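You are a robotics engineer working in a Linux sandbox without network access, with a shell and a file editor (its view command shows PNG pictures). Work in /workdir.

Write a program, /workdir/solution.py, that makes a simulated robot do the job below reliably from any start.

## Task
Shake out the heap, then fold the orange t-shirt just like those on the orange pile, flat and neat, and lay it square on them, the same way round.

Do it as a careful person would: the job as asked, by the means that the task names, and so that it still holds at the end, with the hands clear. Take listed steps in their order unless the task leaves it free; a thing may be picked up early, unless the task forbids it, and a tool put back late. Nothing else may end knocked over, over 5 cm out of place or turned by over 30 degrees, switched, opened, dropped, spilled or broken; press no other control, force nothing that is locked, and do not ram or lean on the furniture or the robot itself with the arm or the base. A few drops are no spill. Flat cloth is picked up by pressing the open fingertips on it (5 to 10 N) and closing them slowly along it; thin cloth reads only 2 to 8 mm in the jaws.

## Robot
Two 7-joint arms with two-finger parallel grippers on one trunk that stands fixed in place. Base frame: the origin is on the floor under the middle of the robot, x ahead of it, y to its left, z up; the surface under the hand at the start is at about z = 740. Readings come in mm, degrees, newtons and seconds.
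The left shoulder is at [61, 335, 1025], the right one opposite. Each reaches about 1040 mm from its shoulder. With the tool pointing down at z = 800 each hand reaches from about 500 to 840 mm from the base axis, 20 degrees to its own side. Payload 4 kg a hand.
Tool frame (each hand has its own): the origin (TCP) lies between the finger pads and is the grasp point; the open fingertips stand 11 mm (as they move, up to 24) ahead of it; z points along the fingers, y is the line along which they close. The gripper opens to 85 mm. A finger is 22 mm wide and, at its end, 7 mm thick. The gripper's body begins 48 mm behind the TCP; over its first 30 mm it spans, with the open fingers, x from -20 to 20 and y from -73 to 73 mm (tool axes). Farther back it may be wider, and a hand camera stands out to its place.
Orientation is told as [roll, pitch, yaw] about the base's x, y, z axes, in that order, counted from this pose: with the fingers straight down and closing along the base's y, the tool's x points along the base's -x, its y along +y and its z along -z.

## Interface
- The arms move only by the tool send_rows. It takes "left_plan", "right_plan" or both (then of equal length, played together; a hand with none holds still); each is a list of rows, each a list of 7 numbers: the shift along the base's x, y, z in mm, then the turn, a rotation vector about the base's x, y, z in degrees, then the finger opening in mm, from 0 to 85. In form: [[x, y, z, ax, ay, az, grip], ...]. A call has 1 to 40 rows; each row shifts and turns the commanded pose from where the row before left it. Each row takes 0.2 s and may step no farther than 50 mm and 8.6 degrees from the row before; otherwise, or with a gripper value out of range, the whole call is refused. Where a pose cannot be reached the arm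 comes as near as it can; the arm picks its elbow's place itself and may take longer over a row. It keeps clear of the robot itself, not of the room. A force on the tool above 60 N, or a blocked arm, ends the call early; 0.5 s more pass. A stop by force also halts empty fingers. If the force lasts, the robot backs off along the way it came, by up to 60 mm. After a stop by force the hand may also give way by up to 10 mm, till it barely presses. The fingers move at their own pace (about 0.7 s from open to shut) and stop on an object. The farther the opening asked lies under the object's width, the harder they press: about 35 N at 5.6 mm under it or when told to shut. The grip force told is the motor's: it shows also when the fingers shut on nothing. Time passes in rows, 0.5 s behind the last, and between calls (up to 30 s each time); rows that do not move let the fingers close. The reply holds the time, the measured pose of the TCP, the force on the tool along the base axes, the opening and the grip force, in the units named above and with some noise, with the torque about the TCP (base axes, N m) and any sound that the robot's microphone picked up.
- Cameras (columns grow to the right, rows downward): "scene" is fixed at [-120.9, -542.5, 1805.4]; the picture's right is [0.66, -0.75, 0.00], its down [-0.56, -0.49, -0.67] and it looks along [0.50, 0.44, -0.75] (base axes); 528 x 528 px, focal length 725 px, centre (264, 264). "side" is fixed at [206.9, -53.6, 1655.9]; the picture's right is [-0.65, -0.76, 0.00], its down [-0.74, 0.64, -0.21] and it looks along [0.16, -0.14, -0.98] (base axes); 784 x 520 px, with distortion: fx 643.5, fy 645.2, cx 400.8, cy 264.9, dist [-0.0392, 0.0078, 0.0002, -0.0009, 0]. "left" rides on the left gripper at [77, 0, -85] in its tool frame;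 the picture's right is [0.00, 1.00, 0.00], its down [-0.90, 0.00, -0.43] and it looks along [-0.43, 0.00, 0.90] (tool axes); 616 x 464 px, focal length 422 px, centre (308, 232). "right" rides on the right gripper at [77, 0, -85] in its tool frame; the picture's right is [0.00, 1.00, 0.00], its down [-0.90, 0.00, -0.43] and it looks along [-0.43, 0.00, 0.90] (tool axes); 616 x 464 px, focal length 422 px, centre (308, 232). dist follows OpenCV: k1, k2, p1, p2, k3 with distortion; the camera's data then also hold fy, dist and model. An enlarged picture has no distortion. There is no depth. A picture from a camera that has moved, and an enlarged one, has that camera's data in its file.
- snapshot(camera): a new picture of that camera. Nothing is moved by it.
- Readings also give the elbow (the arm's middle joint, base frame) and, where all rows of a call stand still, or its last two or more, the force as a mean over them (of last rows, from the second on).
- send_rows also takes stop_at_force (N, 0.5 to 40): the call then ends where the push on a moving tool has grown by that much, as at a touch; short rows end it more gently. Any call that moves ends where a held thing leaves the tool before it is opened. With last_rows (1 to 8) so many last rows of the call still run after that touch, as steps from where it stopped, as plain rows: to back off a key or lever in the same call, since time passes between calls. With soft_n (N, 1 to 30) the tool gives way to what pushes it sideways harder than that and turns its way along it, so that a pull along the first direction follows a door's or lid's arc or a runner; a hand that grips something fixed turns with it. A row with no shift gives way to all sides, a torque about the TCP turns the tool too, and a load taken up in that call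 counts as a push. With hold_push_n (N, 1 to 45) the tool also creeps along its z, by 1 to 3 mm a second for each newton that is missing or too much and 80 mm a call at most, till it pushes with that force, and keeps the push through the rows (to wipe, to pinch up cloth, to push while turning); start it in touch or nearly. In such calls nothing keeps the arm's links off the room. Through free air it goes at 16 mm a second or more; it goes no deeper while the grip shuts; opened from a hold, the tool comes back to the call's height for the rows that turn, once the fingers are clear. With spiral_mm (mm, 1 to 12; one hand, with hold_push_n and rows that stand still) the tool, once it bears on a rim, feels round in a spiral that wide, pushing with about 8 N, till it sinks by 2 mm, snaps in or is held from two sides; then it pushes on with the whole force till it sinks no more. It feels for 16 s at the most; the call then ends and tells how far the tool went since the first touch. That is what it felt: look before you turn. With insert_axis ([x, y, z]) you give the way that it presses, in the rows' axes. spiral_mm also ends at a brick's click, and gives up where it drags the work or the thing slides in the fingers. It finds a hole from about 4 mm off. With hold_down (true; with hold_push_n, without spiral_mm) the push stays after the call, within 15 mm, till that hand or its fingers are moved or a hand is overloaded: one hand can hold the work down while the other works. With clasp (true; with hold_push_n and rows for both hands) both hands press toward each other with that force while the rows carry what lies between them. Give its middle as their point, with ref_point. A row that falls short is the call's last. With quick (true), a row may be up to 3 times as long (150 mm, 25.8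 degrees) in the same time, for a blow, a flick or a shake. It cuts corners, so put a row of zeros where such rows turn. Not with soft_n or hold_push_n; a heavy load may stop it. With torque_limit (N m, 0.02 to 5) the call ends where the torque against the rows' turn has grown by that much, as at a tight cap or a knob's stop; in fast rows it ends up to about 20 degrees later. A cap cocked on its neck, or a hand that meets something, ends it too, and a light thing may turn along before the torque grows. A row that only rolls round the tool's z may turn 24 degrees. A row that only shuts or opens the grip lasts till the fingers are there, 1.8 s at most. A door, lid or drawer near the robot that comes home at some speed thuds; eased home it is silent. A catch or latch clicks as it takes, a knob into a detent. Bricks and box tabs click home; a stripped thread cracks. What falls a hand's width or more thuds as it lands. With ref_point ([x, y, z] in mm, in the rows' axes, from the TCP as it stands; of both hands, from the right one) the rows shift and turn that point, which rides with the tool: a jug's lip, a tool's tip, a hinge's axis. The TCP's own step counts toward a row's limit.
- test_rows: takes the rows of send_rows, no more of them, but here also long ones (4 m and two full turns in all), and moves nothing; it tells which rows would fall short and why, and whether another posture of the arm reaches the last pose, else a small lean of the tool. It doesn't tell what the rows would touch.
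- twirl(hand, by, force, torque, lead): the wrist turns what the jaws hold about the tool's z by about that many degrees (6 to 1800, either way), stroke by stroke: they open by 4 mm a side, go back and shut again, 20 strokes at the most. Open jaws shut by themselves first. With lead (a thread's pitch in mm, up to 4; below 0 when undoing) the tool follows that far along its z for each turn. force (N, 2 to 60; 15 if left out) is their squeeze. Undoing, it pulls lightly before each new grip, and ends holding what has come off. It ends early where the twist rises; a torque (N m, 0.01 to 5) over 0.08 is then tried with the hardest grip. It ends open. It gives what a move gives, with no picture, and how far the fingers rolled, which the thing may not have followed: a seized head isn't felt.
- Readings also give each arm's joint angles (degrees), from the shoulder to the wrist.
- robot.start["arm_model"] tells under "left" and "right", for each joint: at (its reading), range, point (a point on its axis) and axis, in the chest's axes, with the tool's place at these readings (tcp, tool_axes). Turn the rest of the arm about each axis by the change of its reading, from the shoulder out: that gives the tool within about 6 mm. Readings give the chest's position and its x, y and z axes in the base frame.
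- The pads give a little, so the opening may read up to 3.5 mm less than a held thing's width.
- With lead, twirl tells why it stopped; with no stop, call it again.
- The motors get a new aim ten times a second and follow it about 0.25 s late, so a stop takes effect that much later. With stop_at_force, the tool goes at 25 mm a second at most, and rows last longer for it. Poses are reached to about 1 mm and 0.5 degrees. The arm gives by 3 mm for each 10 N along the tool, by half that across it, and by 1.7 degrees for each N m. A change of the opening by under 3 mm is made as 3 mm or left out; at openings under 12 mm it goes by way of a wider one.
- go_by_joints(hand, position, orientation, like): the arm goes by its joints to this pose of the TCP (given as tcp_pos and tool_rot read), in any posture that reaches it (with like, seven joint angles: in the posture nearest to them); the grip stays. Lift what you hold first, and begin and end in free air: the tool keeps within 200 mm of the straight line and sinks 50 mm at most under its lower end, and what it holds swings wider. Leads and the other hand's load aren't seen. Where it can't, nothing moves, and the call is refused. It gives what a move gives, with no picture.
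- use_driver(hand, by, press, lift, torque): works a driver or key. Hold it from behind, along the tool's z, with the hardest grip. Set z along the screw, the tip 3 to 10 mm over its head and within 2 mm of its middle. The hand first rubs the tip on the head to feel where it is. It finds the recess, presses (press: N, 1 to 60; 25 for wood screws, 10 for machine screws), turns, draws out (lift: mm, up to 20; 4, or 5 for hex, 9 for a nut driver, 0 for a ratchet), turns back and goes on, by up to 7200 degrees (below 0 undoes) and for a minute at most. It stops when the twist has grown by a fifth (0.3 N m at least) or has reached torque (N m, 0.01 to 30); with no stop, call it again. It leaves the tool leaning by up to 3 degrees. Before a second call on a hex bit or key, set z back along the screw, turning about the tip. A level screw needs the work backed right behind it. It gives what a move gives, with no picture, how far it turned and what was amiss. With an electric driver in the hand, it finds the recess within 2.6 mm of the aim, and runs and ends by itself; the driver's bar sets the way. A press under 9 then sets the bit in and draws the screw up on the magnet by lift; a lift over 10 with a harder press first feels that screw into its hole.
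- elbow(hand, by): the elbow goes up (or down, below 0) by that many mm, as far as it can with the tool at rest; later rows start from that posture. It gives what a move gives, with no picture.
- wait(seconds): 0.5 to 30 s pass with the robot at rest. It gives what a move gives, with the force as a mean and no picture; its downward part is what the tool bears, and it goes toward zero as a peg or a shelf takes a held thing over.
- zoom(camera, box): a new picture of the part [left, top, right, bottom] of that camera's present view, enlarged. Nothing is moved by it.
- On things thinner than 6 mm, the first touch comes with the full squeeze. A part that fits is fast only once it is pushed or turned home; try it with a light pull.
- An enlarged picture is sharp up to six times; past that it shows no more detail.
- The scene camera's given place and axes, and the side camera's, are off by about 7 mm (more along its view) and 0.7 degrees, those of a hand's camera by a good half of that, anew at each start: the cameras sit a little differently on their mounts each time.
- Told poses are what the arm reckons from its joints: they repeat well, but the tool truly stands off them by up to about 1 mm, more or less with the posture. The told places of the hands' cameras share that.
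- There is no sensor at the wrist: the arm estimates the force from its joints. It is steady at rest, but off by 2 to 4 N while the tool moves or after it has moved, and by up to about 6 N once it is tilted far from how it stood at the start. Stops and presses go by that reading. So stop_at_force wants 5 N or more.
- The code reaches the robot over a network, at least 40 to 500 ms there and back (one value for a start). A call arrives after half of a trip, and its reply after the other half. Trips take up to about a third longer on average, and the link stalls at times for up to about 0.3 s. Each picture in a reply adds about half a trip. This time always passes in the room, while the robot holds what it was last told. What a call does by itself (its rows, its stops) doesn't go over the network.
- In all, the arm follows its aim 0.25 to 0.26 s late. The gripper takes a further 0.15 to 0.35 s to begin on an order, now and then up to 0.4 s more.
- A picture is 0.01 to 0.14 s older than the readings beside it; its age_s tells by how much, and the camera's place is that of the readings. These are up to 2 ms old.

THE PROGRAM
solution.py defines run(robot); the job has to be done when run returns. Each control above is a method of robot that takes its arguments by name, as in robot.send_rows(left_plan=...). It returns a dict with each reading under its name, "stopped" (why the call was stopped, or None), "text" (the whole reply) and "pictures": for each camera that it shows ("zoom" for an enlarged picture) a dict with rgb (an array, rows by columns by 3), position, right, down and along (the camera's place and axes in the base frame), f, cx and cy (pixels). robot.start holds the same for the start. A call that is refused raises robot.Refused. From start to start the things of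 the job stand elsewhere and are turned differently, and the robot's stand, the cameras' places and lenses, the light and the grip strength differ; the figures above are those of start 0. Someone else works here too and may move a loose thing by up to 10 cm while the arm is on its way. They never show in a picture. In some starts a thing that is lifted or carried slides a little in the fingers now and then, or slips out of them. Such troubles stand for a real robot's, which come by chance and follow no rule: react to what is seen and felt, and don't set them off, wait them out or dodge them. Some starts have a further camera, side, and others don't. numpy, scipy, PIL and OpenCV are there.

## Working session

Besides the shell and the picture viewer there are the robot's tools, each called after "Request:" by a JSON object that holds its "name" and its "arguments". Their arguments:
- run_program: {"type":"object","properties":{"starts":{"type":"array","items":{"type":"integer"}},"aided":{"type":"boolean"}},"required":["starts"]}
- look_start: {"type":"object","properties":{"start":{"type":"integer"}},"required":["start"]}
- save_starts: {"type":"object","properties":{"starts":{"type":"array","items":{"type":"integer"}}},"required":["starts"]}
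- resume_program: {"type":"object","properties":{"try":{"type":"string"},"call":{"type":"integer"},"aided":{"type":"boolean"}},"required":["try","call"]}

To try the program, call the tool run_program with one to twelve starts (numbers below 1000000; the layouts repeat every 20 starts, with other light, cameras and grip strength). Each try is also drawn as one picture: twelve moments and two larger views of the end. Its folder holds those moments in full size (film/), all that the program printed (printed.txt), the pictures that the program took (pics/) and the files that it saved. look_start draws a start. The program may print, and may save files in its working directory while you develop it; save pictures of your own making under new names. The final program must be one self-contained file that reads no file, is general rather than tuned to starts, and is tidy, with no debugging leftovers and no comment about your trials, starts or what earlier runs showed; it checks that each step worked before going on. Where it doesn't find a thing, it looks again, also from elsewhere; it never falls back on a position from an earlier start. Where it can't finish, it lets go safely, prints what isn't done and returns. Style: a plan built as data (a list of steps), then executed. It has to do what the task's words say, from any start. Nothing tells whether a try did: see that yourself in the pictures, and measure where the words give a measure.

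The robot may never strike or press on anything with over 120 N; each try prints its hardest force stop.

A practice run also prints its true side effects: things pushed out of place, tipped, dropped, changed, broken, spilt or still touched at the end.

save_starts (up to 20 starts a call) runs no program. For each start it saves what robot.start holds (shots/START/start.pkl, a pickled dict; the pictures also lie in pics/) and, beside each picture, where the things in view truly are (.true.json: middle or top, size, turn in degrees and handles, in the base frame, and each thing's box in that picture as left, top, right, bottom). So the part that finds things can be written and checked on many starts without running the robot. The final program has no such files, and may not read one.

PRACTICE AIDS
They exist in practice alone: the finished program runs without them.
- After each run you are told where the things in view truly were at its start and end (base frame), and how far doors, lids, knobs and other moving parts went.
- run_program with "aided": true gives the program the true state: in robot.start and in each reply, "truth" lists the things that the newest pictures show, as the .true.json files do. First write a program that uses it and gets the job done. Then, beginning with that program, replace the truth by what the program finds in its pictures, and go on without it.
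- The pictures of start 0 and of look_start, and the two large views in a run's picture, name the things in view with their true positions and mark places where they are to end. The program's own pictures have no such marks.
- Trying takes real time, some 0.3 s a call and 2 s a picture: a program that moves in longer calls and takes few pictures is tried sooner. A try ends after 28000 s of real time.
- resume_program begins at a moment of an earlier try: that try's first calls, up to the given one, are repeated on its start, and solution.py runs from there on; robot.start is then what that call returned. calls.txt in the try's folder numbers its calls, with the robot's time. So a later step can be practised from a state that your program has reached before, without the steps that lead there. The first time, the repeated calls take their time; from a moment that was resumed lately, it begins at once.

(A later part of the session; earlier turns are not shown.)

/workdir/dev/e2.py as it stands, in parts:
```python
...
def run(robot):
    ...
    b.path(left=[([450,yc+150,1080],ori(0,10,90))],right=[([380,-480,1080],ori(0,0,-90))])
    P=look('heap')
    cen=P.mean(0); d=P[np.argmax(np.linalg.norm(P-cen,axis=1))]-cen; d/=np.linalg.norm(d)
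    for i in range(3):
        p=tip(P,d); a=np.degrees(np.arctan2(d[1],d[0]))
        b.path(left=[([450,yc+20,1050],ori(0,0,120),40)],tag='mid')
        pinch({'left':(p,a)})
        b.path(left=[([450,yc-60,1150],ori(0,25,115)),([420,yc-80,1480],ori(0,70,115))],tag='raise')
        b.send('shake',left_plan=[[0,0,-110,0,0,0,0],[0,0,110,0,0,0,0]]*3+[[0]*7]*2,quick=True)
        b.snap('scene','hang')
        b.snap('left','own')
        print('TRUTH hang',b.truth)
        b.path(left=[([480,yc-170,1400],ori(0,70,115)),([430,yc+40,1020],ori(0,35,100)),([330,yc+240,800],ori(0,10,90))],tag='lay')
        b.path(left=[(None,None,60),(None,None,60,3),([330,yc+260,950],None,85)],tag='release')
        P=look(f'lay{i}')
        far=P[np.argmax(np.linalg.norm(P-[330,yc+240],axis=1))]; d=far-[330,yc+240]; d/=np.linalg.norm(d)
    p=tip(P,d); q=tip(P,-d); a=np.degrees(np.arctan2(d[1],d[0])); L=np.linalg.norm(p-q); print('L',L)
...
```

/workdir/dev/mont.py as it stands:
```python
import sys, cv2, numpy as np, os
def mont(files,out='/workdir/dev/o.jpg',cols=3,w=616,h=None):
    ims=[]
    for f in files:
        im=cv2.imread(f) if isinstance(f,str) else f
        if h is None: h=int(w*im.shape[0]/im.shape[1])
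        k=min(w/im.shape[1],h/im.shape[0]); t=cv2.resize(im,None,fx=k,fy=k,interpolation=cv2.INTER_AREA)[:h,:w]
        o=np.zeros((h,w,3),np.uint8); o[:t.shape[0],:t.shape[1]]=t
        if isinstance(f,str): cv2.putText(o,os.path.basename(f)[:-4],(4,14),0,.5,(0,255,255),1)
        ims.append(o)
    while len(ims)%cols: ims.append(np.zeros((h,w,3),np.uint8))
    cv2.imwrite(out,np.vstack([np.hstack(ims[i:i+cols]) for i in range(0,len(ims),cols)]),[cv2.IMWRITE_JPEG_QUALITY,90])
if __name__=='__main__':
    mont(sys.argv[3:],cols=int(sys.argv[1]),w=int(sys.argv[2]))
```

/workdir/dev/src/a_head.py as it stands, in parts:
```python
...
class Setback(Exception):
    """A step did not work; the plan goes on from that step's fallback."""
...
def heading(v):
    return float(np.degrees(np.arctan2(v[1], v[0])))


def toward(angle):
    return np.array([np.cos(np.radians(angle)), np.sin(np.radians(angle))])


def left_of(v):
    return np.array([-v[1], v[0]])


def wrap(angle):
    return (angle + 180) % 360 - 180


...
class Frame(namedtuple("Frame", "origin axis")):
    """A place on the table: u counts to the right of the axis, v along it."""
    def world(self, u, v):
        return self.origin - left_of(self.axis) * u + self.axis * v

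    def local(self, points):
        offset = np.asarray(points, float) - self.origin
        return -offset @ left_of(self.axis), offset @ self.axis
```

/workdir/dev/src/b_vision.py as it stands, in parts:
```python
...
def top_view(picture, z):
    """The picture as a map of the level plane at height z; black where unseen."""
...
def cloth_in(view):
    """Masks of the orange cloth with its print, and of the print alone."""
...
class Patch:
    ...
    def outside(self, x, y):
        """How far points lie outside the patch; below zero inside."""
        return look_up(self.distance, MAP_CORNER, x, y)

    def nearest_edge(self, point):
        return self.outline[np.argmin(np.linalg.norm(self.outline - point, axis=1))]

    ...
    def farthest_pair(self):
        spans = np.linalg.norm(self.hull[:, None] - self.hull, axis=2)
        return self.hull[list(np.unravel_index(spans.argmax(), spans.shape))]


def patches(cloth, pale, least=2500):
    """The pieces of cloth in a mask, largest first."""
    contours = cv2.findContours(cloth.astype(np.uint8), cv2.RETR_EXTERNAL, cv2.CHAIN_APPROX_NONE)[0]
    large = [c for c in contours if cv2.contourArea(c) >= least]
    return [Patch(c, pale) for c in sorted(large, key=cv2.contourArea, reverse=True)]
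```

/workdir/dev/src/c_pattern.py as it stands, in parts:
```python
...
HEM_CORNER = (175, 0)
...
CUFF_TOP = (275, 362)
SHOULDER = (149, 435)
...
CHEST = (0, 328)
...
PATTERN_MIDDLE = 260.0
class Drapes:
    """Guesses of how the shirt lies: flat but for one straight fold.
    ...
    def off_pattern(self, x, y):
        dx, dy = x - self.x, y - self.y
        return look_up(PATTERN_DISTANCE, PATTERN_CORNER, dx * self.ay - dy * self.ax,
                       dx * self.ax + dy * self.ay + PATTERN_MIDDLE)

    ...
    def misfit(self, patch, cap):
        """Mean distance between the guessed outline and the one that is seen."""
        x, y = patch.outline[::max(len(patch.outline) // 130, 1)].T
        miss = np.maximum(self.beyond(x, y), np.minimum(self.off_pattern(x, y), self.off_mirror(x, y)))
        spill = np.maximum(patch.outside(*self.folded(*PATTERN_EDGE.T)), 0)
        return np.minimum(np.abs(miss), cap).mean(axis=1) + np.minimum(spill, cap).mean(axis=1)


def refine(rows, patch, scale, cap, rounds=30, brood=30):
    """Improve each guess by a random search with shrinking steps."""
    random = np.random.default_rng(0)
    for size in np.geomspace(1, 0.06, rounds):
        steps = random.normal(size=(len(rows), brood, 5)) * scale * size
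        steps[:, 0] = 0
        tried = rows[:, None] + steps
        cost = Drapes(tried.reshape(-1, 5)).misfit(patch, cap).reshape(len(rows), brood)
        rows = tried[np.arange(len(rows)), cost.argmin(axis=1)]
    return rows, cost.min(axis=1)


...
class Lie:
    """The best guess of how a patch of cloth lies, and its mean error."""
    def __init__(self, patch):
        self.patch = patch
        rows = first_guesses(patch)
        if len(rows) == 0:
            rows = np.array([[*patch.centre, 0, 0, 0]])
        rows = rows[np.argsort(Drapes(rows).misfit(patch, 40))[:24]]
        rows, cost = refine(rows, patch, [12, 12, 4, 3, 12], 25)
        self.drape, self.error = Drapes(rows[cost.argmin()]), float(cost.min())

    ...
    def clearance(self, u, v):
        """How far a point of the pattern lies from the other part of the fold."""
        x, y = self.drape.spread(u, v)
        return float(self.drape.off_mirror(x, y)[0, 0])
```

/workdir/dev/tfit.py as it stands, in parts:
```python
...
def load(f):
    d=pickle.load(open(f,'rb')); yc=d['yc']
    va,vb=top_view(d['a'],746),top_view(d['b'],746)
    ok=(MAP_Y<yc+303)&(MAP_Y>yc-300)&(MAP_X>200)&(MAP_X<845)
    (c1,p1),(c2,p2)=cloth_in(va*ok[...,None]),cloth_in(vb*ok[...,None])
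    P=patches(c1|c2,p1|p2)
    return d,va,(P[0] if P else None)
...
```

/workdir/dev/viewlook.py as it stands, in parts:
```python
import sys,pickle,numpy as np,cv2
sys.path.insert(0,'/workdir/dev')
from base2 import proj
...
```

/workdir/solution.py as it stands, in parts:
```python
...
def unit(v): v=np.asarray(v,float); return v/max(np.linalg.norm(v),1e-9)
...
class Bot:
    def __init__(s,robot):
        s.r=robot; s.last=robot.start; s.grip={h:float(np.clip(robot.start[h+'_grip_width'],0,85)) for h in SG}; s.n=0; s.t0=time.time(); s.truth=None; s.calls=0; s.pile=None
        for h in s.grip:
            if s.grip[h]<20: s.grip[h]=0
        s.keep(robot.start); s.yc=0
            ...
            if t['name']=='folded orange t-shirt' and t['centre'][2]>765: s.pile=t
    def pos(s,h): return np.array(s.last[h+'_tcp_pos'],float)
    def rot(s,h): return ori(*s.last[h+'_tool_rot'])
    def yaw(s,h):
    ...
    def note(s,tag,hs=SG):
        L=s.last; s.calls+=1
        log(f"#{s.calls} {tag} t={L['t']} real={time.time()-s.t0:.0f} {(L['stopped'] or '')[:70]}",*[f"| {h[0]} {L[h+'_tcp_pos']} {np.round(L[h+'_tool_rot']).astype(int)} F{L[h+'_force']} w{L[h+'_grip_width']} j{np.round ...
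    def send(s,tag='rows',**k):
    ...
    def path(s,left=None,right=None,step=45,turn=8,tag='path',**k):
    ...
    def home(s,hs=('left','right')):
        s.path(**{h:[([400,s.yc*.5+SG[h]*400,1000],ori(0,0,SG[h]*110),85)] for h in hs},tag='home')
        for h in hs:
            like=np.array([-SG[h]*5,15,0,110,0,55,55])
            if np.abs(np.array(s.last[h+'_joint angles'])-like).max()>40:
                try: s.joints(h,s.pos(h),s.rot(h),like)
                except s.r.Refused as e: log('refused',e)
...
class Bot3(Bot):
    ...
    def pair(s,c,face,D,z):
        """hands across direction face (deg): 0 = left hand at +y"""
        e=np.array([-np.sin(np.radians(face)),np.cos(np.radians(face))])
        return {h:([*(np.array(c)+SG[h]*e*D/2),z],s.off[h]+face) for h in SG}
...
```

```bash
cd /workdir && cat > dev/src/d_arms.py <<'E'

# ---------------------------------------------------------------- the arms

DOWN = np.diag([-1.0, 1.0, -1.0])
TIP = 22.0                  # shut fingertips stand this far ahead of the TCP
WRIST_TO_TIP, UPPER_ARM, FOREARM = 332.0, 421.0, 314.0
HOME_YAW = 110.0
HOME_JOINTS = [-25, 15, 0, 100, 0, 65, 100]

# Where fingertips are to be, and how the hand is turned about the vertical.
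Spot = namedtuple("Spot", "point z yaw")
# A pinch ends at point. With a sweep direction, one finger stands still there
# and the other comes in from that side; without, both close in evenly.
Pinch = namedtuple("Pinch", "point yaw sweep", defaults=(np.zeros(2),))


def orientation(roll, pitch, yaw):
    return Rotation.from_euler("xyz", [roll, pitch, yaw], degrees=True).as_matrix() @ DOWN


def shoulder_of(hand):
    return np.array([60.0, SIDE[hand] * 335.0, 1025.0])


def lean_for(hand, tip):
    """The least outward lean that suits reach and wrist, and keeps under the wall shelf."""
    offset = tip - shoulder_of(hand)
    radius = np.hypot(*offset[:2])
    lean = np.radians(np.arange(-30.0, 86.0))
    out = radius - WRIST_TO_TIP * np.sin(lean)
    up = offset[2] + WRIST_TO_TIP * np.cos(lean)
    span = np.hypot(out, up)
    at_wrist = np.clip((span ** 2 + FOREARM ** 2 - UPPER_ARM ** 2) / (2 * span * FOREARM), -1, 1)
    bend = np.degrees(np.arctan2(up, out) - np.arccos(at_wrist) - lean) + 90
    trouble = np.maximum(span - 712, 0) + np.maximum(260 - span, 0) + 5 * np.maximum(bend - 108, 0)
    trouble += np.maximum(np.minimum(out * offset[0] / radius - 430, up - 185), 0)
    return lean[np.argmin(trouble + 1e-3 * np.abs(lean))]


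def pose_for(hand, spot):
    """TCP and tool axes that put the fingertips at a spot."""
    tip = np.array([*spot.point, spot.z], float)
    outward = unit([*(tip - shoulder_of(hand))[:2], 0])
    tilt = Rotation.from_rotvec(np.cross(outward, [0, 0, 1]) * lean_for(hand, tip))
    axes = tilt.as_matrix() @ orientation(0, 0, spot.yaw)
    return tip - TIP * axes[:, 2], axes


def yaw_closing_along(hand, direction):
    """Of the two yaws that close the fingers along a direction, the one nearer to home."""
    yaw = heading(direction) - 90
    return yaw + 180 * round((SIDE[hand] * (HOME_YAW + 10) - yaw) / 180)


class Arms:
    def __init__(self, robot):
        self.robot = robot
        self.now = robot.start
        self.grip = {h: 85.0 if self.opening(h) > 20 else 0.0 for h in HANDS}

    def position(self, hand):
        return np.array(self.now[hand + "_tcp_pos"], float)

    def axes(self, hand):
        return orientation(*self.now[hand + "_tool_rot"])

    def opening(self, hand):
        return self.now[hand + "_grip_width"]

    def holds(self, hand):
        return self.grip[hand] == 0 and self.opening(hand) > 0.8

    def spot(self, hand):
        axes = self.axes(hand)
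        tip = self.position(hand) + TIP * axes[:, 2]
        x, y, z, w = Rotation.from_matrix(axes @ DOWN).as_quat()
        yaw = SIDE[hand] * 150 + wrap(np.degrees(2 * np.arctan2(z, w)) - SIDE[hand] * 150)
        return Spot(tip[:2], tip[2], yaw)

    def send(self, plans, **options):
        self.now = self.robot.send_rows(**{h + "_plan": rows for h, rows in plans.items()}, **options)
        if self.now["stopped"] and "stop_at_force" not in options:
            raise Setback(self.now["stopped"].split(";")[0])

    def move(self, poses, step=45.0, **options):
        """Go through a list of {hand: (TCP, axes)}; the hands keep pace with each other."""
        at = {h: (self.position(h), self.axes(h)) for h in poses[0]}
        plans = {h: [] for h in at}
        for goal in poses:
            legs = {h: np.r_[goal[h][0] - at[h][0],
                             Rotation.from_matrix(goal[h][1] @ at[h][1].T).as_rotvec(degrees=True)] for h in at}
            count = int(np.ceil(max(max(np.linalg.norm(d[:3]) / step, np.linalg.norm(d[3:]) / 8, 0.1)
                                    for d in legs.values())))
            for h, leg in legs.items():
                plans[h] += [[*map(float, leg / count), self.grip[h]]] * count
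            at = goal
        for first in range(0, len(next(iter(plans.values()))), 40):
            self.send({h: rows[first:first + 40] for h, rows in plans.items()}, **options)
        return max(gap(self.position(h), at[h][0]) for h in at)

    def travel(self, way, step=45.0, within=25.0):
        """Take the fingertips through a list of {hand: Spot}, leaning as the arms need."""
        at = {h: self.spot(h) for h in way[0]}
        poses = []
        for goal in way:
            legs = {h: (np.r_[at[h].point, at[h][1:]], np.r_[goal[h].point, goal[h][1:]]) for h in at}
            count = int(np.ceil(max(max(gap(a[:3], b[:3]) / (2.95 * step), abs(a[3] - b[3]) / 31, 0.1)
                                    for a, b in legs.values())))
            for share in np.arange(1, count + 1) / count:
                between = {h: a + (b - a) * share for h, (a, b) in legs.items()}
                poses.append({h: pose_for(h, Spot(p[:2], p[2], p[3])) for h, p in between.items()})
            at = goal
        if self.move(poses, step) > within:
            raise Setback("a hand fell short of its aim")

    def raised(self, hands, by):
        return {h: self.spot(h)._replace(z=self.spot(h).z + by) for h in hands}

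    def set_grip(self, hands, width):
        self.grip.update({h: float(width) for h in hands})
        self.send({h: [[0, 0, 0, 0, 0, 0, float(width)]] for h in hands})

    @staticmethod
    def home_spot(hand):
        return Spot(np.array([400.0, SIDE[hand] * 500.0]), 1000.0, SIDE[hand] * HOME_YAW)

    def unwind(self, hand):
        """Go home by the joints if the arm has drifted into an awkward posture."""
        bends = np.array(self.now[hand + "_joint angles"]) - HOME_JOINTS
        position, axes = pose_for(hand, self.home_spot(hand))
        if np.abs(bends).max() < 45 and gap(self.position(hand), position) < 20:
            return
        turn = Rotation.from_matrix(axes @ DOWN).as_euler("xyz", degrees=True)
        try:
            self.now = self.robot.go_by_joints(hand=hand, position=position.tolist(),
                                               orientation=turn.tolist(), like=HOME_JOINTS)
        except self.robot.Refused:
            pass

    def go_home(self, hands=HANDS):
        self.grip.update({h: 85.0 for h in hands})
        above = {h: self.spot(h)._replace(z=max(self.spot(h).z, 900)) for h in hands}
        self.travel([above, {h: self.home_spot(h) for h in hands}], within=np.inf)
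        for hand in hands:
            self.unwind(hand)

    def pinch(self, pinches, width=32.0, push=7.0, floor=TABLE_Z):
        """Press the open fingertips on the cloth and close them along it."""
        self.grip.update({h: width for h in pinches})
        run_up = {h: p.sweep * (width / 2 - 2) for h, p in pinches.items()}
        over = [{h: Spot(p.point + run_up[h] + [0, SIDE[h] * aside], floor + height, p.yaw)
                 for h, p in pinches.items()} for aside, height in ((40, 170), (0, 80), (0, 24))]
        self.travel(over, within=8)
        self.move([{h: (self.position(h) - [0, 0, 35], self.axes(h)) for h in pinches}], 5, stop_at_force=6)
        plans = {h: [[0, 0, 0, 0, 0, 0, width]]
                 + [[*map(float, -run_up[h] / 3), 0, 0, 0, 0, width * left / 3] for left in (2, 1, 0)]
                 + [[0] * 7] for h in pinches}
        self.grip.update({h: 0.0 for h in pinches})
        self.send(plans, hold_push_n=push)
        if not all(self.holds(h) for h in pinches):
            self.let_go(pinches)
            raise Setback("the fingers shut on nothing")

    def let_go(self, hands, width=30.0):
        self.set_grip(hands, width)
        self.move([{h: (self.position(h) - 45 * self.axes(h)[:, 2] + [0, 0, lift], self.axes(h))
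                    for h in hands} for lift in (10, 80)], 25)

    def shake(self, hands, across, times=2):
        """Quick strokes up and down, then to and fro along a level direction."""
        bob, sway = np.array([0, 0, 75.0]), np.r_[across, 0] * 55
        strokes = [-bob, bob] * times + [sway, -2 * sway, 2 * sway, -sway] + [0 * bob] * 3
        self.send({h: [[*map(float, s), 0, 0, 0, 0] for s in strokes] for h in hands}, quick=True)
        if not all(self.holds(h) for h in hands):
            raise Setback("the shirt slipped out of the fingers")

    def look_down(self, hand, point, height):
        """Top-view pictures from above a point, with the fingers open and shut so that they hide nothing."""
        axes = orientation(0, 25, 180)
        goal = np.array([point[0] - 34, point[1], TABLE_Z + height - 110])
        self.grip[hand] = 85.0
        start = self.spot(hand)
        self.travel([{hand: Spot((start.point + goal[:2]) / 2, max(start.z, goal[2] - 120), SIDE[hand] * 150)}],
                    within=np.inf)
        self.move([{hand: (goal, axes)}])
        pictures = [self.robot.snapshot(camera=hand)["pictures"][hand]]
        self.set_grip([hand], 0)
        return pictures + [self.robot.snapshot(camera=hand)["pictures"][hand]]

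E
cat >> dev/src/c_pattern.py <<'E'

    def is_bare(self, u, v):
        """Whether a point of the pattern shows at the outline with no other layer there."""
        return self.clearance(u, v) > 12 and abs(self.patch.outside(*self.place(u, v))) < 35

    def shoulders_free(self):
        return self.error < 11 and all(self.is_bare(side * 135, 432) for side in (1, -1))


def flat_frame(patch):
    """The frame of a shirt that lies unfolded, with its origin in the middle of the hem, and the error."""
    rows = np.array([[*patch.centre, turn, 0, 5000] for turn in range(0, 360, 10)], float)
    rows = rows[np.argsort(Drapes(rows).misfit(patch, 30))[:6]]
    rows, cost = refine(rows, patch, [12, 12, 4, 0, 0], 14)
    x, y, turn = rows[cost.argmin(), :3]
    return Frame(np.array([x, y]) - toward(turn) * PATTERN_MIDDLE, toward(turn)), float(cost.min())


class Profile:
    """A patch measured in a frame."""

    def __init__(self, patch, frame):
        self.patch, self.frame = patch, frame
        self.u, self.v = frame.local(patch.outline)

    def side(self, side, v, band=6):
        """How far the cloth reaches from the axis to one side, at v."""
        near = np.abs(self.v - v) <= band
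        return float((side * self.u[near]).max()) if near.any() else 0.0

    def end(self, end, u, band=6):
        """The v of the far (1) or near (-1) end of the cloth, at u."""
        near = np.abs(self.u - u) <= band
        return end * float((end * self.v[near]).max()) if near.any() else np.nan

    def along_outline(self, start, length, side):
        """Walk a length along the outline from a point, away from the axis; the point reached and its inward normal."""
        ring = self.patch.outline[::4]
        first = int(np.argmin(np.linalg.norm(ring - start, axis=1)))
        ring = np.roll(ring, -first, axis=0)
        if side * self.frame.local(ring[8])[0] < side * self.frame.local(ring[-8])[0]:
            ring = np.roll(ring[::-1], 1, axis=0)
        walked = np.cumsum(np.linalg.norm(np.diff(ring, axis=0), axis=1))
        point = ring[np.searchsorted(walked, length) + 1]
        return point, self.patch.inward(point, 25)

E
cat > dev/src/e_job.py <<'E'

# ---------------------------------------------------------------- the job

X, Y = np.eye(2)
FOLDED_SIZE = np.array([215.0, 244.0])      # rough width and length of a folded shirt
PILE_TOP = TABLE_Z + 40
WORK_X = 490.0
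SHOULDER_HOLD = 152.0                       # u of the two points the shirt is spread from

Pile = namedtuple("Pile", "frame size patch")


def box_of(patch):
    """Frame and size of the smallest rectangle round a patch; the axis is along one side."""
    centre, size, turn = cv2.minAreaRect(patch.hull.astype(np.float32))
    return Frame(np.array(centre), toward(turn + 90)), np.array(size)


def pair_at(centre, turn, span, z, yaws=(HOME_YAW, -HOME_YAW)):
    """Both hands a span apart; at turn 0 the left one is on the left."""
    return {h: Spot(np.asarray(centre) + SIDE[h] * toward(turn + 90) * span / 2, z, yaw + turn)
            for h, yaw in zip(HANDS, yaws)}


def hands_for(points):
    """Two points in the order left, right, and the turn of that pair."""
    left, right = sorted(points, key=lambda p: -p[1])
    return left, right, wrap(heading(left - right) - 90)


class Job:
    def __init__(self, robot):
        self.arms = Arms(robot)
        self.random = np.random.default_rng(1)
        self.table_left = None      # y of the table's free edge
        self.pile = None
        self.shirt = None           # the shirt as last seen
        self.frame = None           # its frame while it is being folded
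        self.let_go_at = None       # where one hand last laid it down
        self.last_hold = None

    @property
    def middle(self):
        """The middle of the free part of the table."""
        return np.array([WORK_X, self.table_left - 300])

    # ------------------------------------------------------------ looking

    def cloth_seen(self, pictures, z):
        on_table = (MAP_Y < self.table_left + 6) & (MAP_X > 185) & (MAP_X < 848)
        masks = [cloth_in(top_view(p, z) * on_table[..., None]) for p in pictures]
        return np.any([m[0] for m in masks], axis=0), np.any([m[1] for m in masks], axis=0)

    def find_table(self):
        for y in (-20, 180):
            pictures = self.arms.look_down("left", (WORK_X, y), 640)
            view = top_view(pictures[0], TABLE_Z)[(MAP_X[:, 0] > 420) & (MAP_X[:, 0] < 800)]
            green = (view[..., 1] > 1.12 * view[..., 0] + 2).mean(axis=0) > 0.35
            seen = (view.max(axis=2) > 0).mean(axis=0) > 0.9
            if green.any() and MAP_Y[0, green].max() < MAP_Y[0, seen].max() - 20:
                self.table_left = float(MAP_Y[0, green].max())
                return
        raise Setback("the table's edge is not in view")

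    def pile_in(self, pictures):
        for patch in patches(*self.cloth_seen(pictures, PILE_TOP - 8)):
            frame, size = box_of(patch)
            if np.abs(np.sort(size) - FOLDED_SIZE - 10).max() > 40 or patch.area < 0.85 * size.prod():
                continue
            if len(patch.printed) < 500:
                continue
            to_collar = frame.origin - patch.printed.mean(axis=0)
            quarter = round(wrap(heading(to_collar) - heading(frame.axis)) / 90)
            axis = toward(heading(frame.axis) + 90 * quarter)
            return Pile(Frame(frame.origin, axis), size[::-1] if quarter % 2 else size, patch)
        return None

    def find_pile(self):
        """Find the pile from high up, then measure it from straight above."""
        places = [(450, self.table_left - 740), (560, self.table_left - 640), (380, self.table_left - 820)]
        if self.pile:
            places.insert(0, self.pile.frame.origin)
        for place in places:
            rough = self.pile_in(self.arms.look_down("right", place, 470))
            if rough and gap(rough.frame.origin, place) > 25:
                rough = self.pile_in(self.arms.look_down("right", rough.frame.origin, 470)) or rough
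            if rough:
                self.pile = rough
                break
        self.arms.go_home(["right"])
        if not rough:
            raise Setback("the pile is not in view")

    def look(self, z=TABLE_Z + 6):
        """Find the shirt on the free part of the table."""
        for shift in (0, -150):
            pictures = self.arms.look_down("left", self.middle + [0, shift], 640)
            cloth, pale = self.cloth_seen(pictures, z)
            found = patches(cloth & (self.pile.patch.distance > 28), pale, 8000)
            if found:
                self.shirt = found[0]
                self.arms.grip["left"] = 85.0
                self.arms.travel([{"left": Spot(self.middle + [-60, 250], 1020, 130)}], within=np.inf)
                return self.shirt
        self.arms.go_home(["left"])
        raise Setback("the shirt is not in view")

    def survey(self):
        for hand in HANDS:
            self.arms.unwind(hand)
        self.find_table()
        self.arms.go_home(["left"])
        self.find_pile()
        self.look(TABLE_Z + 25)

    # ------------------------------------------------------------ shaking out

    def trail(self, hand):
        """Shake the shirt from one hand and lay it out in a line, its lowest point first."""
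        yaw = SIDE[hand] * HOME_YAW
        start = self.middle + [-165, -SIDE[hand] * 195]
        end = self.middle + [205, SIDE[hand] * 215]
        over = self.middle - [60, 0]
        self.arms.travel([self.arms.raised([hand], 70), {hand: Spot(over, 1150, yaw)}, {hand: Spot(over, 1360, yaw)}])
        self.arms.shake([hand], X)
        self.arms.travel([{hand: Spot(start, 1350, yaw)}, {hand: Spot(end, TABLE_Z + 25, yaw)}])
        self.arms.let_go([hand], 50)
        self.let_go_at = end

    def hang_from(self, corner):
        near_left = gap(corner, shoulder_of("left")[:2]) < 790
        hand = "left" if near_left else "right"
        if hand == "right":
            self.arms.go_home(["left"])
        inward = self.shirt.inward(corner)
        self.arms.pinch({hand: Pinch(corner + 20 * inward, yaw_closing_along(hand, left_of(inward)))}, 40)
        self.trail(hand)

    def spread_from(self, corners):
        """Shake the shirt between both hands and lay it down away from the robot."""
        left, right, turn = hands_for([c + 20 * self.shirt.inward(c) for c in corners])
        span = gap(left, right)
        self.arms.pinch({"left": Pinch(left, 90 + turn), "right": Pinch(right, turn - 90)}, 40)

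        def at(x, z):
            return pair_at([x, self.middle[1]], 0, span, z, (90, -90))

        self.arms.travel([self.arms.raised(HANDS, 70), at(450, 1080), at(430, 1225)])
        self.arms.shake(HANDS, X)
        self.arms.travel([at(340, 1220), at(440, 1050), at(620, 840), at(715, TABLE_Z + 20)])
        self.arms.let_go(HANDS, 45)

    def shake_out(self):
        """One more lift and shake, by the best holds that show."""
        shirt, lie = self.shirt, Lie(self.shirt)
        trailed_to, self.let_go_at = self.let_go_at, None
        ends = shirt.farthest_pair()
        corners = {(side, name): shirt.nearest_edge(lie.place(side * u, v))
                   for side in (1, -1) for name, (u, v) in (("hem", HEM_CORNER), ("cuff", CUFF_TOP))
                   if lie.error < 11 and lie.is_bare(side * u, v)}
        diagonals = [(corners[side, "hem"], corners[-side, "cuff"]) for side in (1, -1)
                     if (side, "hem") in corners and (-side, "cuff") in corners]
        diagonals = [pair for pair in diagonals if gap(*pair) > 480]
        repeated, self.last_hold = self.last_hold == "two", "two"
        if diagonals and not (repeated and self.random.random() < 0.3):
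            self.spread_from(diagonals[0])
        elif gap(*ends) > 490 and not repeated:
            self.spread_from(ends)
        else:
            self.last_hold = "one"
            if trailed_to is not None:
                corner = shirt.hull[np.argmax(np.linalg.norm(shirt.hull - trailed_to, axis=1))]
            else:
                choices = list(corners.values()) or list(ends)
                corner = choices[self.random.integers(len(choices))]
            self.hang_from(corner)
        self.arms.go_home()
        self.look()

    def shoulders_show(self):
        if not Lie(self.shirt).shoulders_free():
            return "the shoulders do not lie free yet"

    # ------------------------------------------------------------ laying flat

    def shoulder_holds(self):
        """Two points just inside the shoulders, the way to the collar, and whether the print faces up."""
        frame, error = flat_frame(self.shirt)
        place = frame.world if error < 9 else Lie(self.shirt).place
        edges = [self.shirt.nearest_edge(place(side * (SHOULDER_HOLD + 7), 430)) for side in (1, -1)]
        up = left_of(unit(edges[0] - edges[1]))
        up *= np.sign(up @ (place(0, 450) - place(0, 400)))
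        chest = np.linalg.norm(self.shirt.printed - place(*CHEST), axis=1) < 55
        return [p + 18 * self.shirt.inward(p, 25) for p in edges], up, chest.sum() > 250

    def lay_flat(self):
        """Hang the shirt from its shoulders, and draw it over the table's edge, front down."""
        holds, up, print_up = self.shoulder_holds()
        left, right, turn = hands_for(holds)
        front = -up if print_up else up
        end_turn = 90 if wrap(turn - 90 - heading(front)) ** 2 < 1 or front @ toward(turn) < 0 else -90
        if abs(turn) > 70 and turn * end_turn < 0:
            left, right, turn, end_turn = right, left, turn - 180 * np.sign(turn), -end_turn
            if turn * end_turn < 0:
                left, right, turn, end_turn = right, left, turn - 180 * np.sign(turn), -end_turn
        span = gap(left, right)
        self.arms.pinch({"left": Pinch(left, HOME_YAW + turn), "right": Pinch(right, turn - HOME_YAW)}, 30)

        def at(inside, z):
            return pair_at([WORK_X, self.table_left - inside], end_turn, span, z)

        halfway = pair_at(self.middle + [0, 50], (turn + end_turn) / 2, span, 1080)
        self.arms.travel([self.arms.raised(HANDS, 70), halfway, at(220, 1245)])
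        self.arms.shake(HANDS, Y)
        self.arms.travel([at(*p) for p in self.lay_way()], 48)
        self.arms.let_go(HANDS, 28)
        self.arms.go_home()
        self.last_hold = self.let_go_at = None
        self.look()

    def lay_way(self):
        return [(-45, 1210), (-45, 1105), (60, 1080), (250, 930), (420, 795), (490, TABLE_Z + 10)]

    def lies_flat(self):
        self.frame, error = flat_frame(self.shirt)
        shape = Profile(self.shirt, self.frame)
        if error > 11:
            return "it does not lie spread"
        if len(self.shirt.printed) > 200:
            return "the print faces up"
        if abs(wrap(heading(self.frame.axis) + 90)) > 20:
            return "it lies askew"
        hem = [shape.end(-1, u) for u in range(-110, 111, 22)]
        top = [shape.end(1, side * 52, 12) for side in (1, -1)]
        if not (np.ptp(hem) < 22 and min(top) - np.median(hem) > 452):
            return "the hem or the collar is turned under"
        for side in (1, -1):
            if min(shape.side(side, v) for v in range(30, 400, 20)) < 140:
                return "a side is turned under"
            if max(shape.side(side, v) for v in range(270, 400, 10)) < 200:
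                return "a sleeve is hidden"

    # ------------------------------------------------------------ folding

    def fold_over(self, pinches, goals, z):
        """Pinch, carry in an arch to the goals, and let go there."""
        self.arms.pinch(pinches)
        way = []
        for angle in np.linspace(0, np.pi, 7)[1:]:
            way.append({h: Spot(p.point + (goals[h] - p.point) * (1 - np.cos(angle)) / 2,
                                TABLE_Z + 4 + 0.29 * gap(goals[h], p.point) * np.sin(angle)
                                + (z - TABLE_Z - 4) * min(angle, 1), p.yaw) for h, p in pinches.items()})
        self.arms.travel(way, 25)
        self.arms.let_go(pinches, 28)
        self.arms.go_home()

    def fold_side(self, side):
        """Fold one side with its sleeve onto the back."""
        frame, shape = self.frame, Profile(self.shirt, self.frame)
        outward = -left_of(frame.axis) * side
        line = FOLDED_SIZE[0] / 2
        hem_v = shape.end(-1, side * 125) + 25
        hem_u = shape.side(side, hem_v) - 24
        on_sleeve, inward = shape.along_outline(frame.world(side * SHOULDER[0], SHOULDER[1]), 122, side)
        pinches = {"left": Pinch(frame.world(side * hem_u, hem_v), yaw_closing_along("left", outward), outward),
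                   "right": Pinch(on_sleeve + 22 * inward, yaw_closing_along("right", outward), outward)}
        goals = {"left": frame.world(side * (2 * line - hem_u), hem_v),
                 "right": frame.world(side * (2 * line - 244), 355)}
        self.fold_over(pinches, goals, TABLE_Z + 18)
        self.look(TABLE_Z + 8)

    def side_is_straight(self, side):
        shape = Profile(self.shirt, self.frame)
        reach = np.array([shape.side(side, v) for v in range(25, 430, 15)])
        if reach.max() > FOLDED_SIZE[0] / 2 + 17 or reach.min() < FOLDED_SIZE[0] / 2 - 22:
            return "the fold is not straight"

    def square_frame(self, first, last):
        """Set the frame midway between the two long edges, as they run from v = first to last."""
        shape = Profile(self.shirt, self.frame)
        along = np.arange(first, last, 10.0)
        slope, offset = np.polyfit(along, [(shape.side(1, v) - shape.side(-1, v)) / 2 for v in along], 1)
        origin = self.frame.world(offset, 0)
        self.frame = Frame(origin, unit(self.frame.world(offset + slope, 1) - origin))
        return Profile(self.shirt, self.frame)

    def across_pair(self, v, half_span, sweep):
        """Pinches on both sides of the axis, the left hand nearer to the robot."""
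        near, far = sorted((self.frame.world(side * half_span, v[side]) for side in (1, -1)), key=lambda p: p[0])
        turn = wrap(heading(near - far) - 90)
        return {"left": Pinch(near, 90 + turn, sweep), "right": Pinch(far, turn - 270, sweep)}

    def fold_in_half(self):
        """Fold the hem up to just under the collar's tips."""
        shape = self.square_frame(30, 420)
        top = np.mean([shape.end(1, side * 52, 12) for side in (1, -1)])
        pinches = self.across_pair({side: shape.end(-1, side * 80) + 28 for side in (1, -1)}, 80, -self.frame.axis)
        goals = {h: self.frame.world(self.frame.local(p.point)[0], top - 42) for h, p in pinches.items()}
        self.fold_over(pinches, goals, TABLE_Z + 26)
        self.look(TABLE_Z + 15)

    def is_neat(self):
        size = np.sort(box_of(self.shirt)[1])
        if np.abs(size - FOLDED_SIZE).max() > 22 or self.shirt.area < 0.86 * size.prod():
            return "the folded shirt measures %.0f by %.0f" % tuple(size)

    # ------------------------------------------------------------ stacking

    def stack(self):
        """Carry the shirt by its fold and lay it on the pile, collar first."""
        self.find_pile()
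        shape = Profile(self.shirt, self.frame)
        shape = self.square_frame(shape.v.min() + 20, shape.v.max() - 50)
        fold = {side: shape.end(-1, side * 80) for side in (1, -1)}
        length = shape.v.max() - np.mean(list(fold.values()))
        pinches = self.across_pair({side: v + 28 for side, v in fold.items()}, 80, -self.frame.axis)
        self.arms.pinch(pinches, 45, 8)
        centre = (pinches["left"].point + pinches["right"].point) / 2
        turn, pile, hang = pinches["left"].yaw - 90, self.pile.frame, length - 30

        def at(place, angle, z):
            return pair_at(place, angle, 160, z, (90, -270))

        def over_pile(v, z):
            return at(pile.world(0, v), heading(pile.axis), PILE_TOP + z)

        held = 28 - length / 2
        self.arms.travel([at(centre + self.frame.axis * 15, turn, TABLE_Z + 95),
                          at(centre + self.frame.axis * 90, turn, TABLE_Z + 215),
                          at(centre + self.frame.axis * 130, turn, TABLE_Z + 310),
                          over_pile(held + hang + 5, hang + 60)], 32)
        self.arms.travel([over_pile(held + (hang + 5) * left, 12 + hang * up)
                          for left, up in ((0.98, 1.1), (0.75, 0.95), (0.4, 0.62), (0.12, 0.25), (0, 0.02))], 22)
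        self.arms.let_go(HANDS, 45)
        self.arms.go_home()

    def lies_on_pile(self):
        pictures = self.arms.look_down("right", self.pile.frame.origin, 470)
        self.arms.go_home(["right"])

    # ------------------------------------------------------------ after a setback

    def put_down(self):
        """Lay whatever is held on the free part of the table, and take the hands away."""
        arms = self.arms
        holding = [h for h in HANDS if arms.holds(h)]
        if len(holding) == 2:
            shift = self.middle - (arms.spot("left").point + arms.spot("right").point) / 2
            arms.travel([{h: arms.spot(h)._replace(point=arms.spot(h).point + shift, z=z) for h in HANDS}
                         for z in (max(arms.spot("left").z, 950), TABLE_Z + 60)], within=np.inf)
            arms.let_go(HANDS, 50)
        elif holding:
            hand, other = holding[0], HANDS[holding[0] == "left"]
            arms.grip[other] = 85.0
            arms.travel([arms.raised(HANDS, 50),
                         {hand: Spot(self.middle, 1150, SIDE[hand] * HOME_YAW), other: arms.home_spot(other)}],
                        within=np.inf)
            self.trail(hand)
            self.last_hold = "one"
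        arms.go_home()

    def recover(self):
        for _ in range(3):
            try:
                self.put_down()
                if self.pile:
                    self.look()
                return
            except (Setback, self.arms.robot.Refused) as trouble:
                print("  while recovering:", trouble)


# ---------------------------------------------------------------- the plan

# A check tells what is amiss, or nothing. If a step fails, the plan goes back to its fallback.
Step = namedtuple("Step", "name action check fallback args", defaults=((),))

PLAN = [
    Step("survey", Job.survey, None, "survey"),
    Step("shake out", Job.shake_out, Job.shoulders_show, "shake out"),
    Step("lay flat", Job.lay_flat, Job.lies_flat, "shake out"),
    Step("fold far side", Job.fold_side, Job.side_is_straight, "shake out", (-1,)),
    Step("fold near side", Job.fold_side, Job.side_is_straight, "shake out", (1,)),
    Step("fold in half", Job.fold_in_half, Job.is_neat, "shake out"),
    Step("stack", Job.stack, Job.lies_on_pile, "shake out"),
]
MOST_STEPS = 60


def run(robot):
    job = Job(robot)
    names = [step.name for step in PLAN]
    index = 0
    for _ in range(MOST_STEPS):
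        step = PLAN[index]
        try:
            step.action(job, *step.args)
            amiss = step.check and step.check(job, *step.args)
        except (Setback, robot.Refused) as trouble:
            amiss = str(trouble)
            job.recover()
        print(f"{step.name}: {amiss or 'done'}")
        index = names.index(step.fallback) if amiss else index + 1
        if amiss and names[index] == "shake out" and not job.shoulders_show():
            index += 1
        if index == len(PLAN):
            return
    print("Not done:", ", ".join(names[index:]))
E
python3 - <<'E'
import re
p='/workdir/dev/src/e_job.py'; s=open(p).read()
old=s[s.index("        front = -up if print_up else up"):s.index("        span = gap(left, right)\n        self.arms.pinch({\"left\": Pinch(left, HOME_YAW")]
new='''        front = -up if print_up else up
        end_turn = -90 if front @ toward(turn) > 0 else 90
'''
s=s.replace(old,new); open(p,'w').write(s)
E
cat > dev/wrap.py <<'E'

# ======== practice wrapper
import time as _time, pickle as _pickle, builtins as _b, traceback as _tb
_L=open('log.txt','a'); _T0=_time.time(); _S=dict(calls=0,n=0,truth=None,pile=None,t=0,stage='')
def log(*a): _b.print(*a,file=_L,flush=True)
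def print(*a): log('>>>',f"t={_S['t']:.0f} real={_time.time()-_T0:.0f} call={_S['calls']}",*a)
class _Robot:
    def __init__(s,r): s.r=r; s.start=r.start; s.Refused=r.Refused; s.keep(r.start); _S['t']=r.start['t']
    def keep(s,r):
        for t in r.get('truth') or []:
            if t['name']=='orange t-shirt': _S['truth']=t
            if t['name']=='folded orange t-shirt' and t['centre'][2]>765: _S['pile']=t
    def __getattr__(s,n):
        def f(**k):
            import sys
            try: L=getattr(s.r,n)(**k)
            except s.Refused as e: log('REFUSED',n,e); raise
            _S['calls']+=1; s.keep(L); _S['t']=L['t']
            if n not in('snapshot','zoom'):
                who=[]; fr=sys._getframe(1)
                while fr and len(who)<5:
                    if fr.f_code.co_name not in('send','move','f','run','_run','w'): who.append(fr.f_code.co_name)
                    if fr.f_code.co_name=='run': break
                    fr=fr.f_back
                hs=[h for h in HANDS if h+'_plan' in k or k.get('hand')==h]
                log(f"#{_S['calls']} {n if n!='send_rows' else ''} {'<'.join(who)} t={L['t']} r={_time.time()-_T0:.0f} {'STOP '+L['stopped'][:90] if L['stopped'] and 'stop_at_force' not in k else ''}",*[f"| {h[0]} {np.round(L[h+'_tcp_pos']).astype(int)} {np.round(L[h+'_tool_rot']).astype(int)} F{L[h+'_force']} w{L[h+'_grip_width']} j{np.round(L[h+'_joint angles']).astype(int)}" for h in hs],[l[:200] for l in L['text'].split('\n') if 'reach' in l or 'sound' in l or 'heard' in l] or '')
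            return L
        return f
_ld=Arms.look_down
def look_down(s,hand,point,height):
    P=_ld(s,hand,point,height); _S['n']+=1
    import sys; fr=sys._getframe(1); who=[]
    while fr and len(who)<2: who.append(fr.f_code.co_name); fr=fr.f_back
    name=who[1] if who[0]=='look' else who[0]
    J=_S.get('job')
    enc=[{**{k:v for k,v in p.items() if k!='rgb'},'png':cv2.imencode('.png',p['rgb'])[1]} for p in P]
    _pickle.dump(dict(P=enc,truth=_S['truth'],pile=_S['pile'],hand=hand,name=name,yl=J.table_left,frame=J.frame and tuple(J.frame),est=J.pile and (tuple(J.pile.frame),J.pile.size),call=_S['calls'],t=_S['t']),open(f"L{_S['n']:02d}_{name}.pkl",'wb'))
    t=_S['truth']
    if t: log('TRUTH',_S['n'],name,f"call={_S['calls']}",{k:t[k] for k in('centre','own_corners','neck','lies_open','top_z','corners')})
    return P
Arms.look_down=look_down
_ji=Job.__init__
def _init(s,r): _ji(s,r); _S['job']=s
Job.__init__=_init
_run=run
def run(robot):
    R=_Robot(robot)
    try:
        if 'prepare' in globals(): prepare(R)
        _run(R)
    except SystemExit: pass
    except Exception: log(_tb.format_exc()); _b.print(_tb.format_exc()[-400:])
    _b.print('t',_S['t'])
E
cat > dev/x.py <<'E'
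MOST_STEPS=10
def prepare(R):
    k=int(abs(R.start['left_tcp_pos'][0]*10+R.start['right_tcp_pos'][2]*10))%2
    log('VARIANT',k)
    if k: Job.lay_way=lambda s:[(0,1235),(20,1170),(120,1090),(260,960),(420,800),(490,TABLE_Z+10)]
E
cat > dev/mk.sh <<'E'
cd /workdir; cat dev/src/*.py > dev/sol.py
if [ "$1" = final ]; then cp dev/sol.py solution.py; else cat dev/sol.py dev/wrap.py dev/x.py > solution.py; fi
python3 -c "import ast;ast.parse(open('solution.py').read())"
E
bash dev/mk.sh; python3 - <<'E'
import sys,glob,pickle; sys.path.insert(0,'/workdir/dev')
exec(open('/workdir/dev/sol.py').read())
# dry run with a fake robot and stored pictures
class Fake:
    class Refused(Exception): pass
    def __init__(s):
        s.start=pickle.load(open('/workdir/shots/1/start.pkl','rb')); s.s=dict(s.start); s.rows=0
    def send_rows(s,quick=False,**k):
        for h in HANDS:
            rows=k.get(h+'_plan')
            if not rows: continue
            assert len(rows)<=40
            p=np.array(s.s[h+'_tcp_pos']); R=orientation(*s.s[h+'_tool_rot'])
            for r in rows:
                assert np.linalg.norm(r[:3])<=(150 if quick else 50) and np.linalg.norm(r[3:6])<=8.6
                p=p+r[:3]; R=Rotation.from_rotvec(r[3:6],degrees=True).as_matrix()@R
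            s.s[h+'_tcp_pos']=list(p); s.s[h+'_tool_rot']=list(Rotation.from_matrix(R@DOWN).as_euler('xyz',degrees=True)); s.s[h+'_grip_width']=max(r[6],3)
        s.rows+=len(rows or k['left_plan']); s.s['stopped']=None; return dict(s.s)
    def go_by_joints(s,hand,position,orientation,like): s.s[hand+'_tcp_pos']=position; s.s[hand+'_tool_rot']=orientation; s.s[hand+'_joint angles']=like; return dict(s.s)
    def snapshot(s,camera): return dict(pictures={camera:s.pic})
F=Fake(); J=Job(F)
def use(f): F.pic=pickle.load(open(f,'rb'))['a']
use('/workdir/runs/004_start1/look01_heap.pkl'); J.find_table(); print(J.table_left)
m=np.zeros(MAP_X.shape,bool); m[130:380,350:570]=1
J.pile=Pile(Frame(np.array([404.,-440]),toward(13)),FOLDED_SIZE,patches(m,m)[0]); J.find_pile=lambda:None
J.look(); r=F.rows; J.shake_out(); print(J.shoulders_show(),F.rows-r)
use('/workdir/runs/004_start1/look08_s3.pkl'); J.look(); r=F.rows; J.shake_out(); print(J.last_hold,J.shoulders_show(),F.rows-r)
use('/workdir/runs/004_start1/look06_s2.pkl'); J.look(); print(J.shoulders_show(),J.shoulder_holds(),flat_frame(J.shirt))
use('/workdir/runs/005_start1/look03_flat.pkl'); r=F.rows; J.lay_flat(); print(J.lies_flat(),flat_frame(J.shirt),F.rows-r,J.shoulder_holds(),J.shoulders_show())
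fo=J.fold_over
def fo2(p,g,z): print(p,g); fo(p,g,z)
J.fold_over=fo2
use('/workdir/runs/007_start1/look01_far.pkl'); J.fold_side(-1); print(J.side_is_straight(-1))
use('/workdir/runs/007_start1/look02_near.pkl'); J.fold_side(1); print(J.side_is_straight(1))
use('/workdir/runs/008_start1/look02_half.pkl'); J.fold_in_half(); print(J.is_neat()); J.stack(); J.recover()
E
```

```text
296.0
the shoulders do not lie free yet 134
two the shoulders do not lie free yet 123
None ([array([611.60760284, 209.68668093]), array([418.60386463, -23.95066035])], array([-0.76899889,  0.63925011]), np.True_) (Frame(origin=array([754.08939607, 180.41488978]), axis=array([-0.65663582, -0.75420779])), 20.30759374785969)
it does not lie spread (Frame(origin=array([488.65587405, 213.82884964]), axis=array([-0.03979419, -0.9992079 ])), 13.697171589453443) 140 ([array([ 324.88195612, -193.34398341]), array([ 622.68623583, -205.55284664])], array([-0.04136584, -0.99914407]), np.False_) None
{'left': Pinch(point=array([619.21879258, 180.97146817]), yaw=87.71935875195894, sweep=array([ 0.9992079 , -0.03979419])), 'right': Pinch(point=array([ 690.87372186, -130.53252067]), yaw=-92.28064124804106, sweep=array([ 0.9992079 , -0.03979419]))} {'left': array([570.72317222, 182.90284187]), 'right': array([ 445.55190811, -139.73592253])}
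None
{'left': Pinch(point=array([341.02278487, 188.09439488]), yaw=87.71935875195894, sweep=array([-0.9992079 ,  0.03979419])), 'right': Pinch(point=array([ 239.73647978, -132.60508516]), yaw=-92.28064124804106, sweep=array([-0.9992079 ,  0.03979419]))} {'left': array([418.94514726, 184.99107956]), 'right': array([ 503.50596617, -142.04398546])}
None
{'left': Pinch(point=array([396.63622291, 194.00512641]), yaw=179.64050134150364, sweep=array([0.00391641, 0.99999233])), 'right': Pinch(point=array([556.63351825, 193.00122056]), yaw=-180.35949865849636, sweep=array([0.00391641, 0.99999233]))} {'left': array([ 395.09252609, -200.15343567]), 'right': array([ 555.09129902, -200.78006064])}
None
```

```bash
cd /workdir && python3 - <<'E'
p='dev/src/c_pattern.py'; s=open(p).read()
s=s.replace('''def refine(rows, patch, scale, cap, rounds=30, brood=30):''','''def refine(rows, cost_of, scale, rounds=30, brood=30):''')
s=s.replace('''cost = Drapes(tried.reshape(-1, 5)).misfit(patch, cap).reshape(len(rows), brood)''','''cost = cost_of(Drapes(tried.reshape(-1, 5))).reshape(len(rows), brood)''')
s=s.replace('''refine(rows, patch, [12, 12, 4, 3, 12], 25)''','''refine(rows, lambda drapes: drapes.misfit(patch, 25), [12, 12, 4, 3, 12])''')
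a=s.index('def flat_frame'); b=s.index('class Profile')
s=s[:a]+'''def flat_frame(patch):
    """The frame of an unfolded shirt, from the middle of its hem, and the mean error; sleeves may droop."""
    def frame_of(row):
        return Frame(row[:2] - toward(row[2]) * PATTERN_MIDDLE, toward(row[2]))

    rows = np.array([[*patch.centre, turn, 0, 5000] for turn in range(0, 360, 10)], float)
    rows = rows[np.argsort(Drapes(rows).misfit(patch, 40))[:6]]
    rows, cost = refine(rows, lambda drapes: drapes.misfit(patch, 40), [12, 12, 4, 0, 0], 15)
    rough = rows[cost.argmin()]
    u, v = frame_of(rough).local(patch.outline)
    body = patch.outline[(np.abs(u) < 130) | (v < 250)][::5]
    rows, cost = refine(np.tile(rough, (6, 1)),
                        lambda drapes: np.minimum(np.abs(drapes.off_pattern(*body.T)), 15).mean(axis=1),
                        [10, 10, 3, 0, 0])
    return frame_of(rows[cost.argmin()]), float(cost.min())


'''+s[b:]
open(p,'w').write(s)
p='dev/src/e_job.py'; s=open(p).read()
s=s.replace("place = frame.world if error < 9 else","place = frame.world if error < 6 else").replace("        if error > 11:\n            return \"it does not lie spread\"","        if error > 7:\n            return \"it does not lie spread\"")
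open(p,'w').write(s)
E
bash dev/mk.sh; python3 - <<'E'
import sys,glob; sys.path.insert(0,'/workdir/dev')
from tfit import *
for f in ['runs/005_start1/look03_flat.pkl','runs/006_start1/look01_flat.pkl','runs/004_start14/look10_s4.pkl','runs/004_start1/look06_s2.pkl','runs/004_start1/look08_s3.pkl','runs/004_start9/look08_s3.pkl']:
    d,v,P=load(f); print(flat_frame(P),d['truth']['neck'])
E
```

```text
(Frame(origin=array([466.54094072, 211.97076851]), axis=array([ 0.0404453 , -0.99918175])), 5.767082691192627) [485.0, -244.0, 742.0]
(Frame(origin=array([476.05096423, 208.14539472]), axis=array([ 0.01420541, -0.9998991 ])), 6.157894611358643) [484.0, -227.0, 742.0]
(Frame(origin=array([ 547.97251642, -335.35450149]), axis=array([-0.0676581 ,  0.99770857])), 7.8089447021484375) [489.0, 92.0, 742.0]
(Frame(origin=array([ 847.82013349, -150.28904489]), axis=array([-0.84849563,  0.52920238])), 9.405034065246582) [481.0, 127.0, 742.0]
(Frame(origin=array([551.07718103, 293.22743748]), axis=array([-0.00845105, -0.99996429])), 9.334295272827148) [643.0, 6.0, 754.0]
(Frame(origin=array([752.80397262, -90.93098974]), axis=array([-0.99958737, -0.02872421])), 6.059633255004883) [388.0, -109.0, 742.0]
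```

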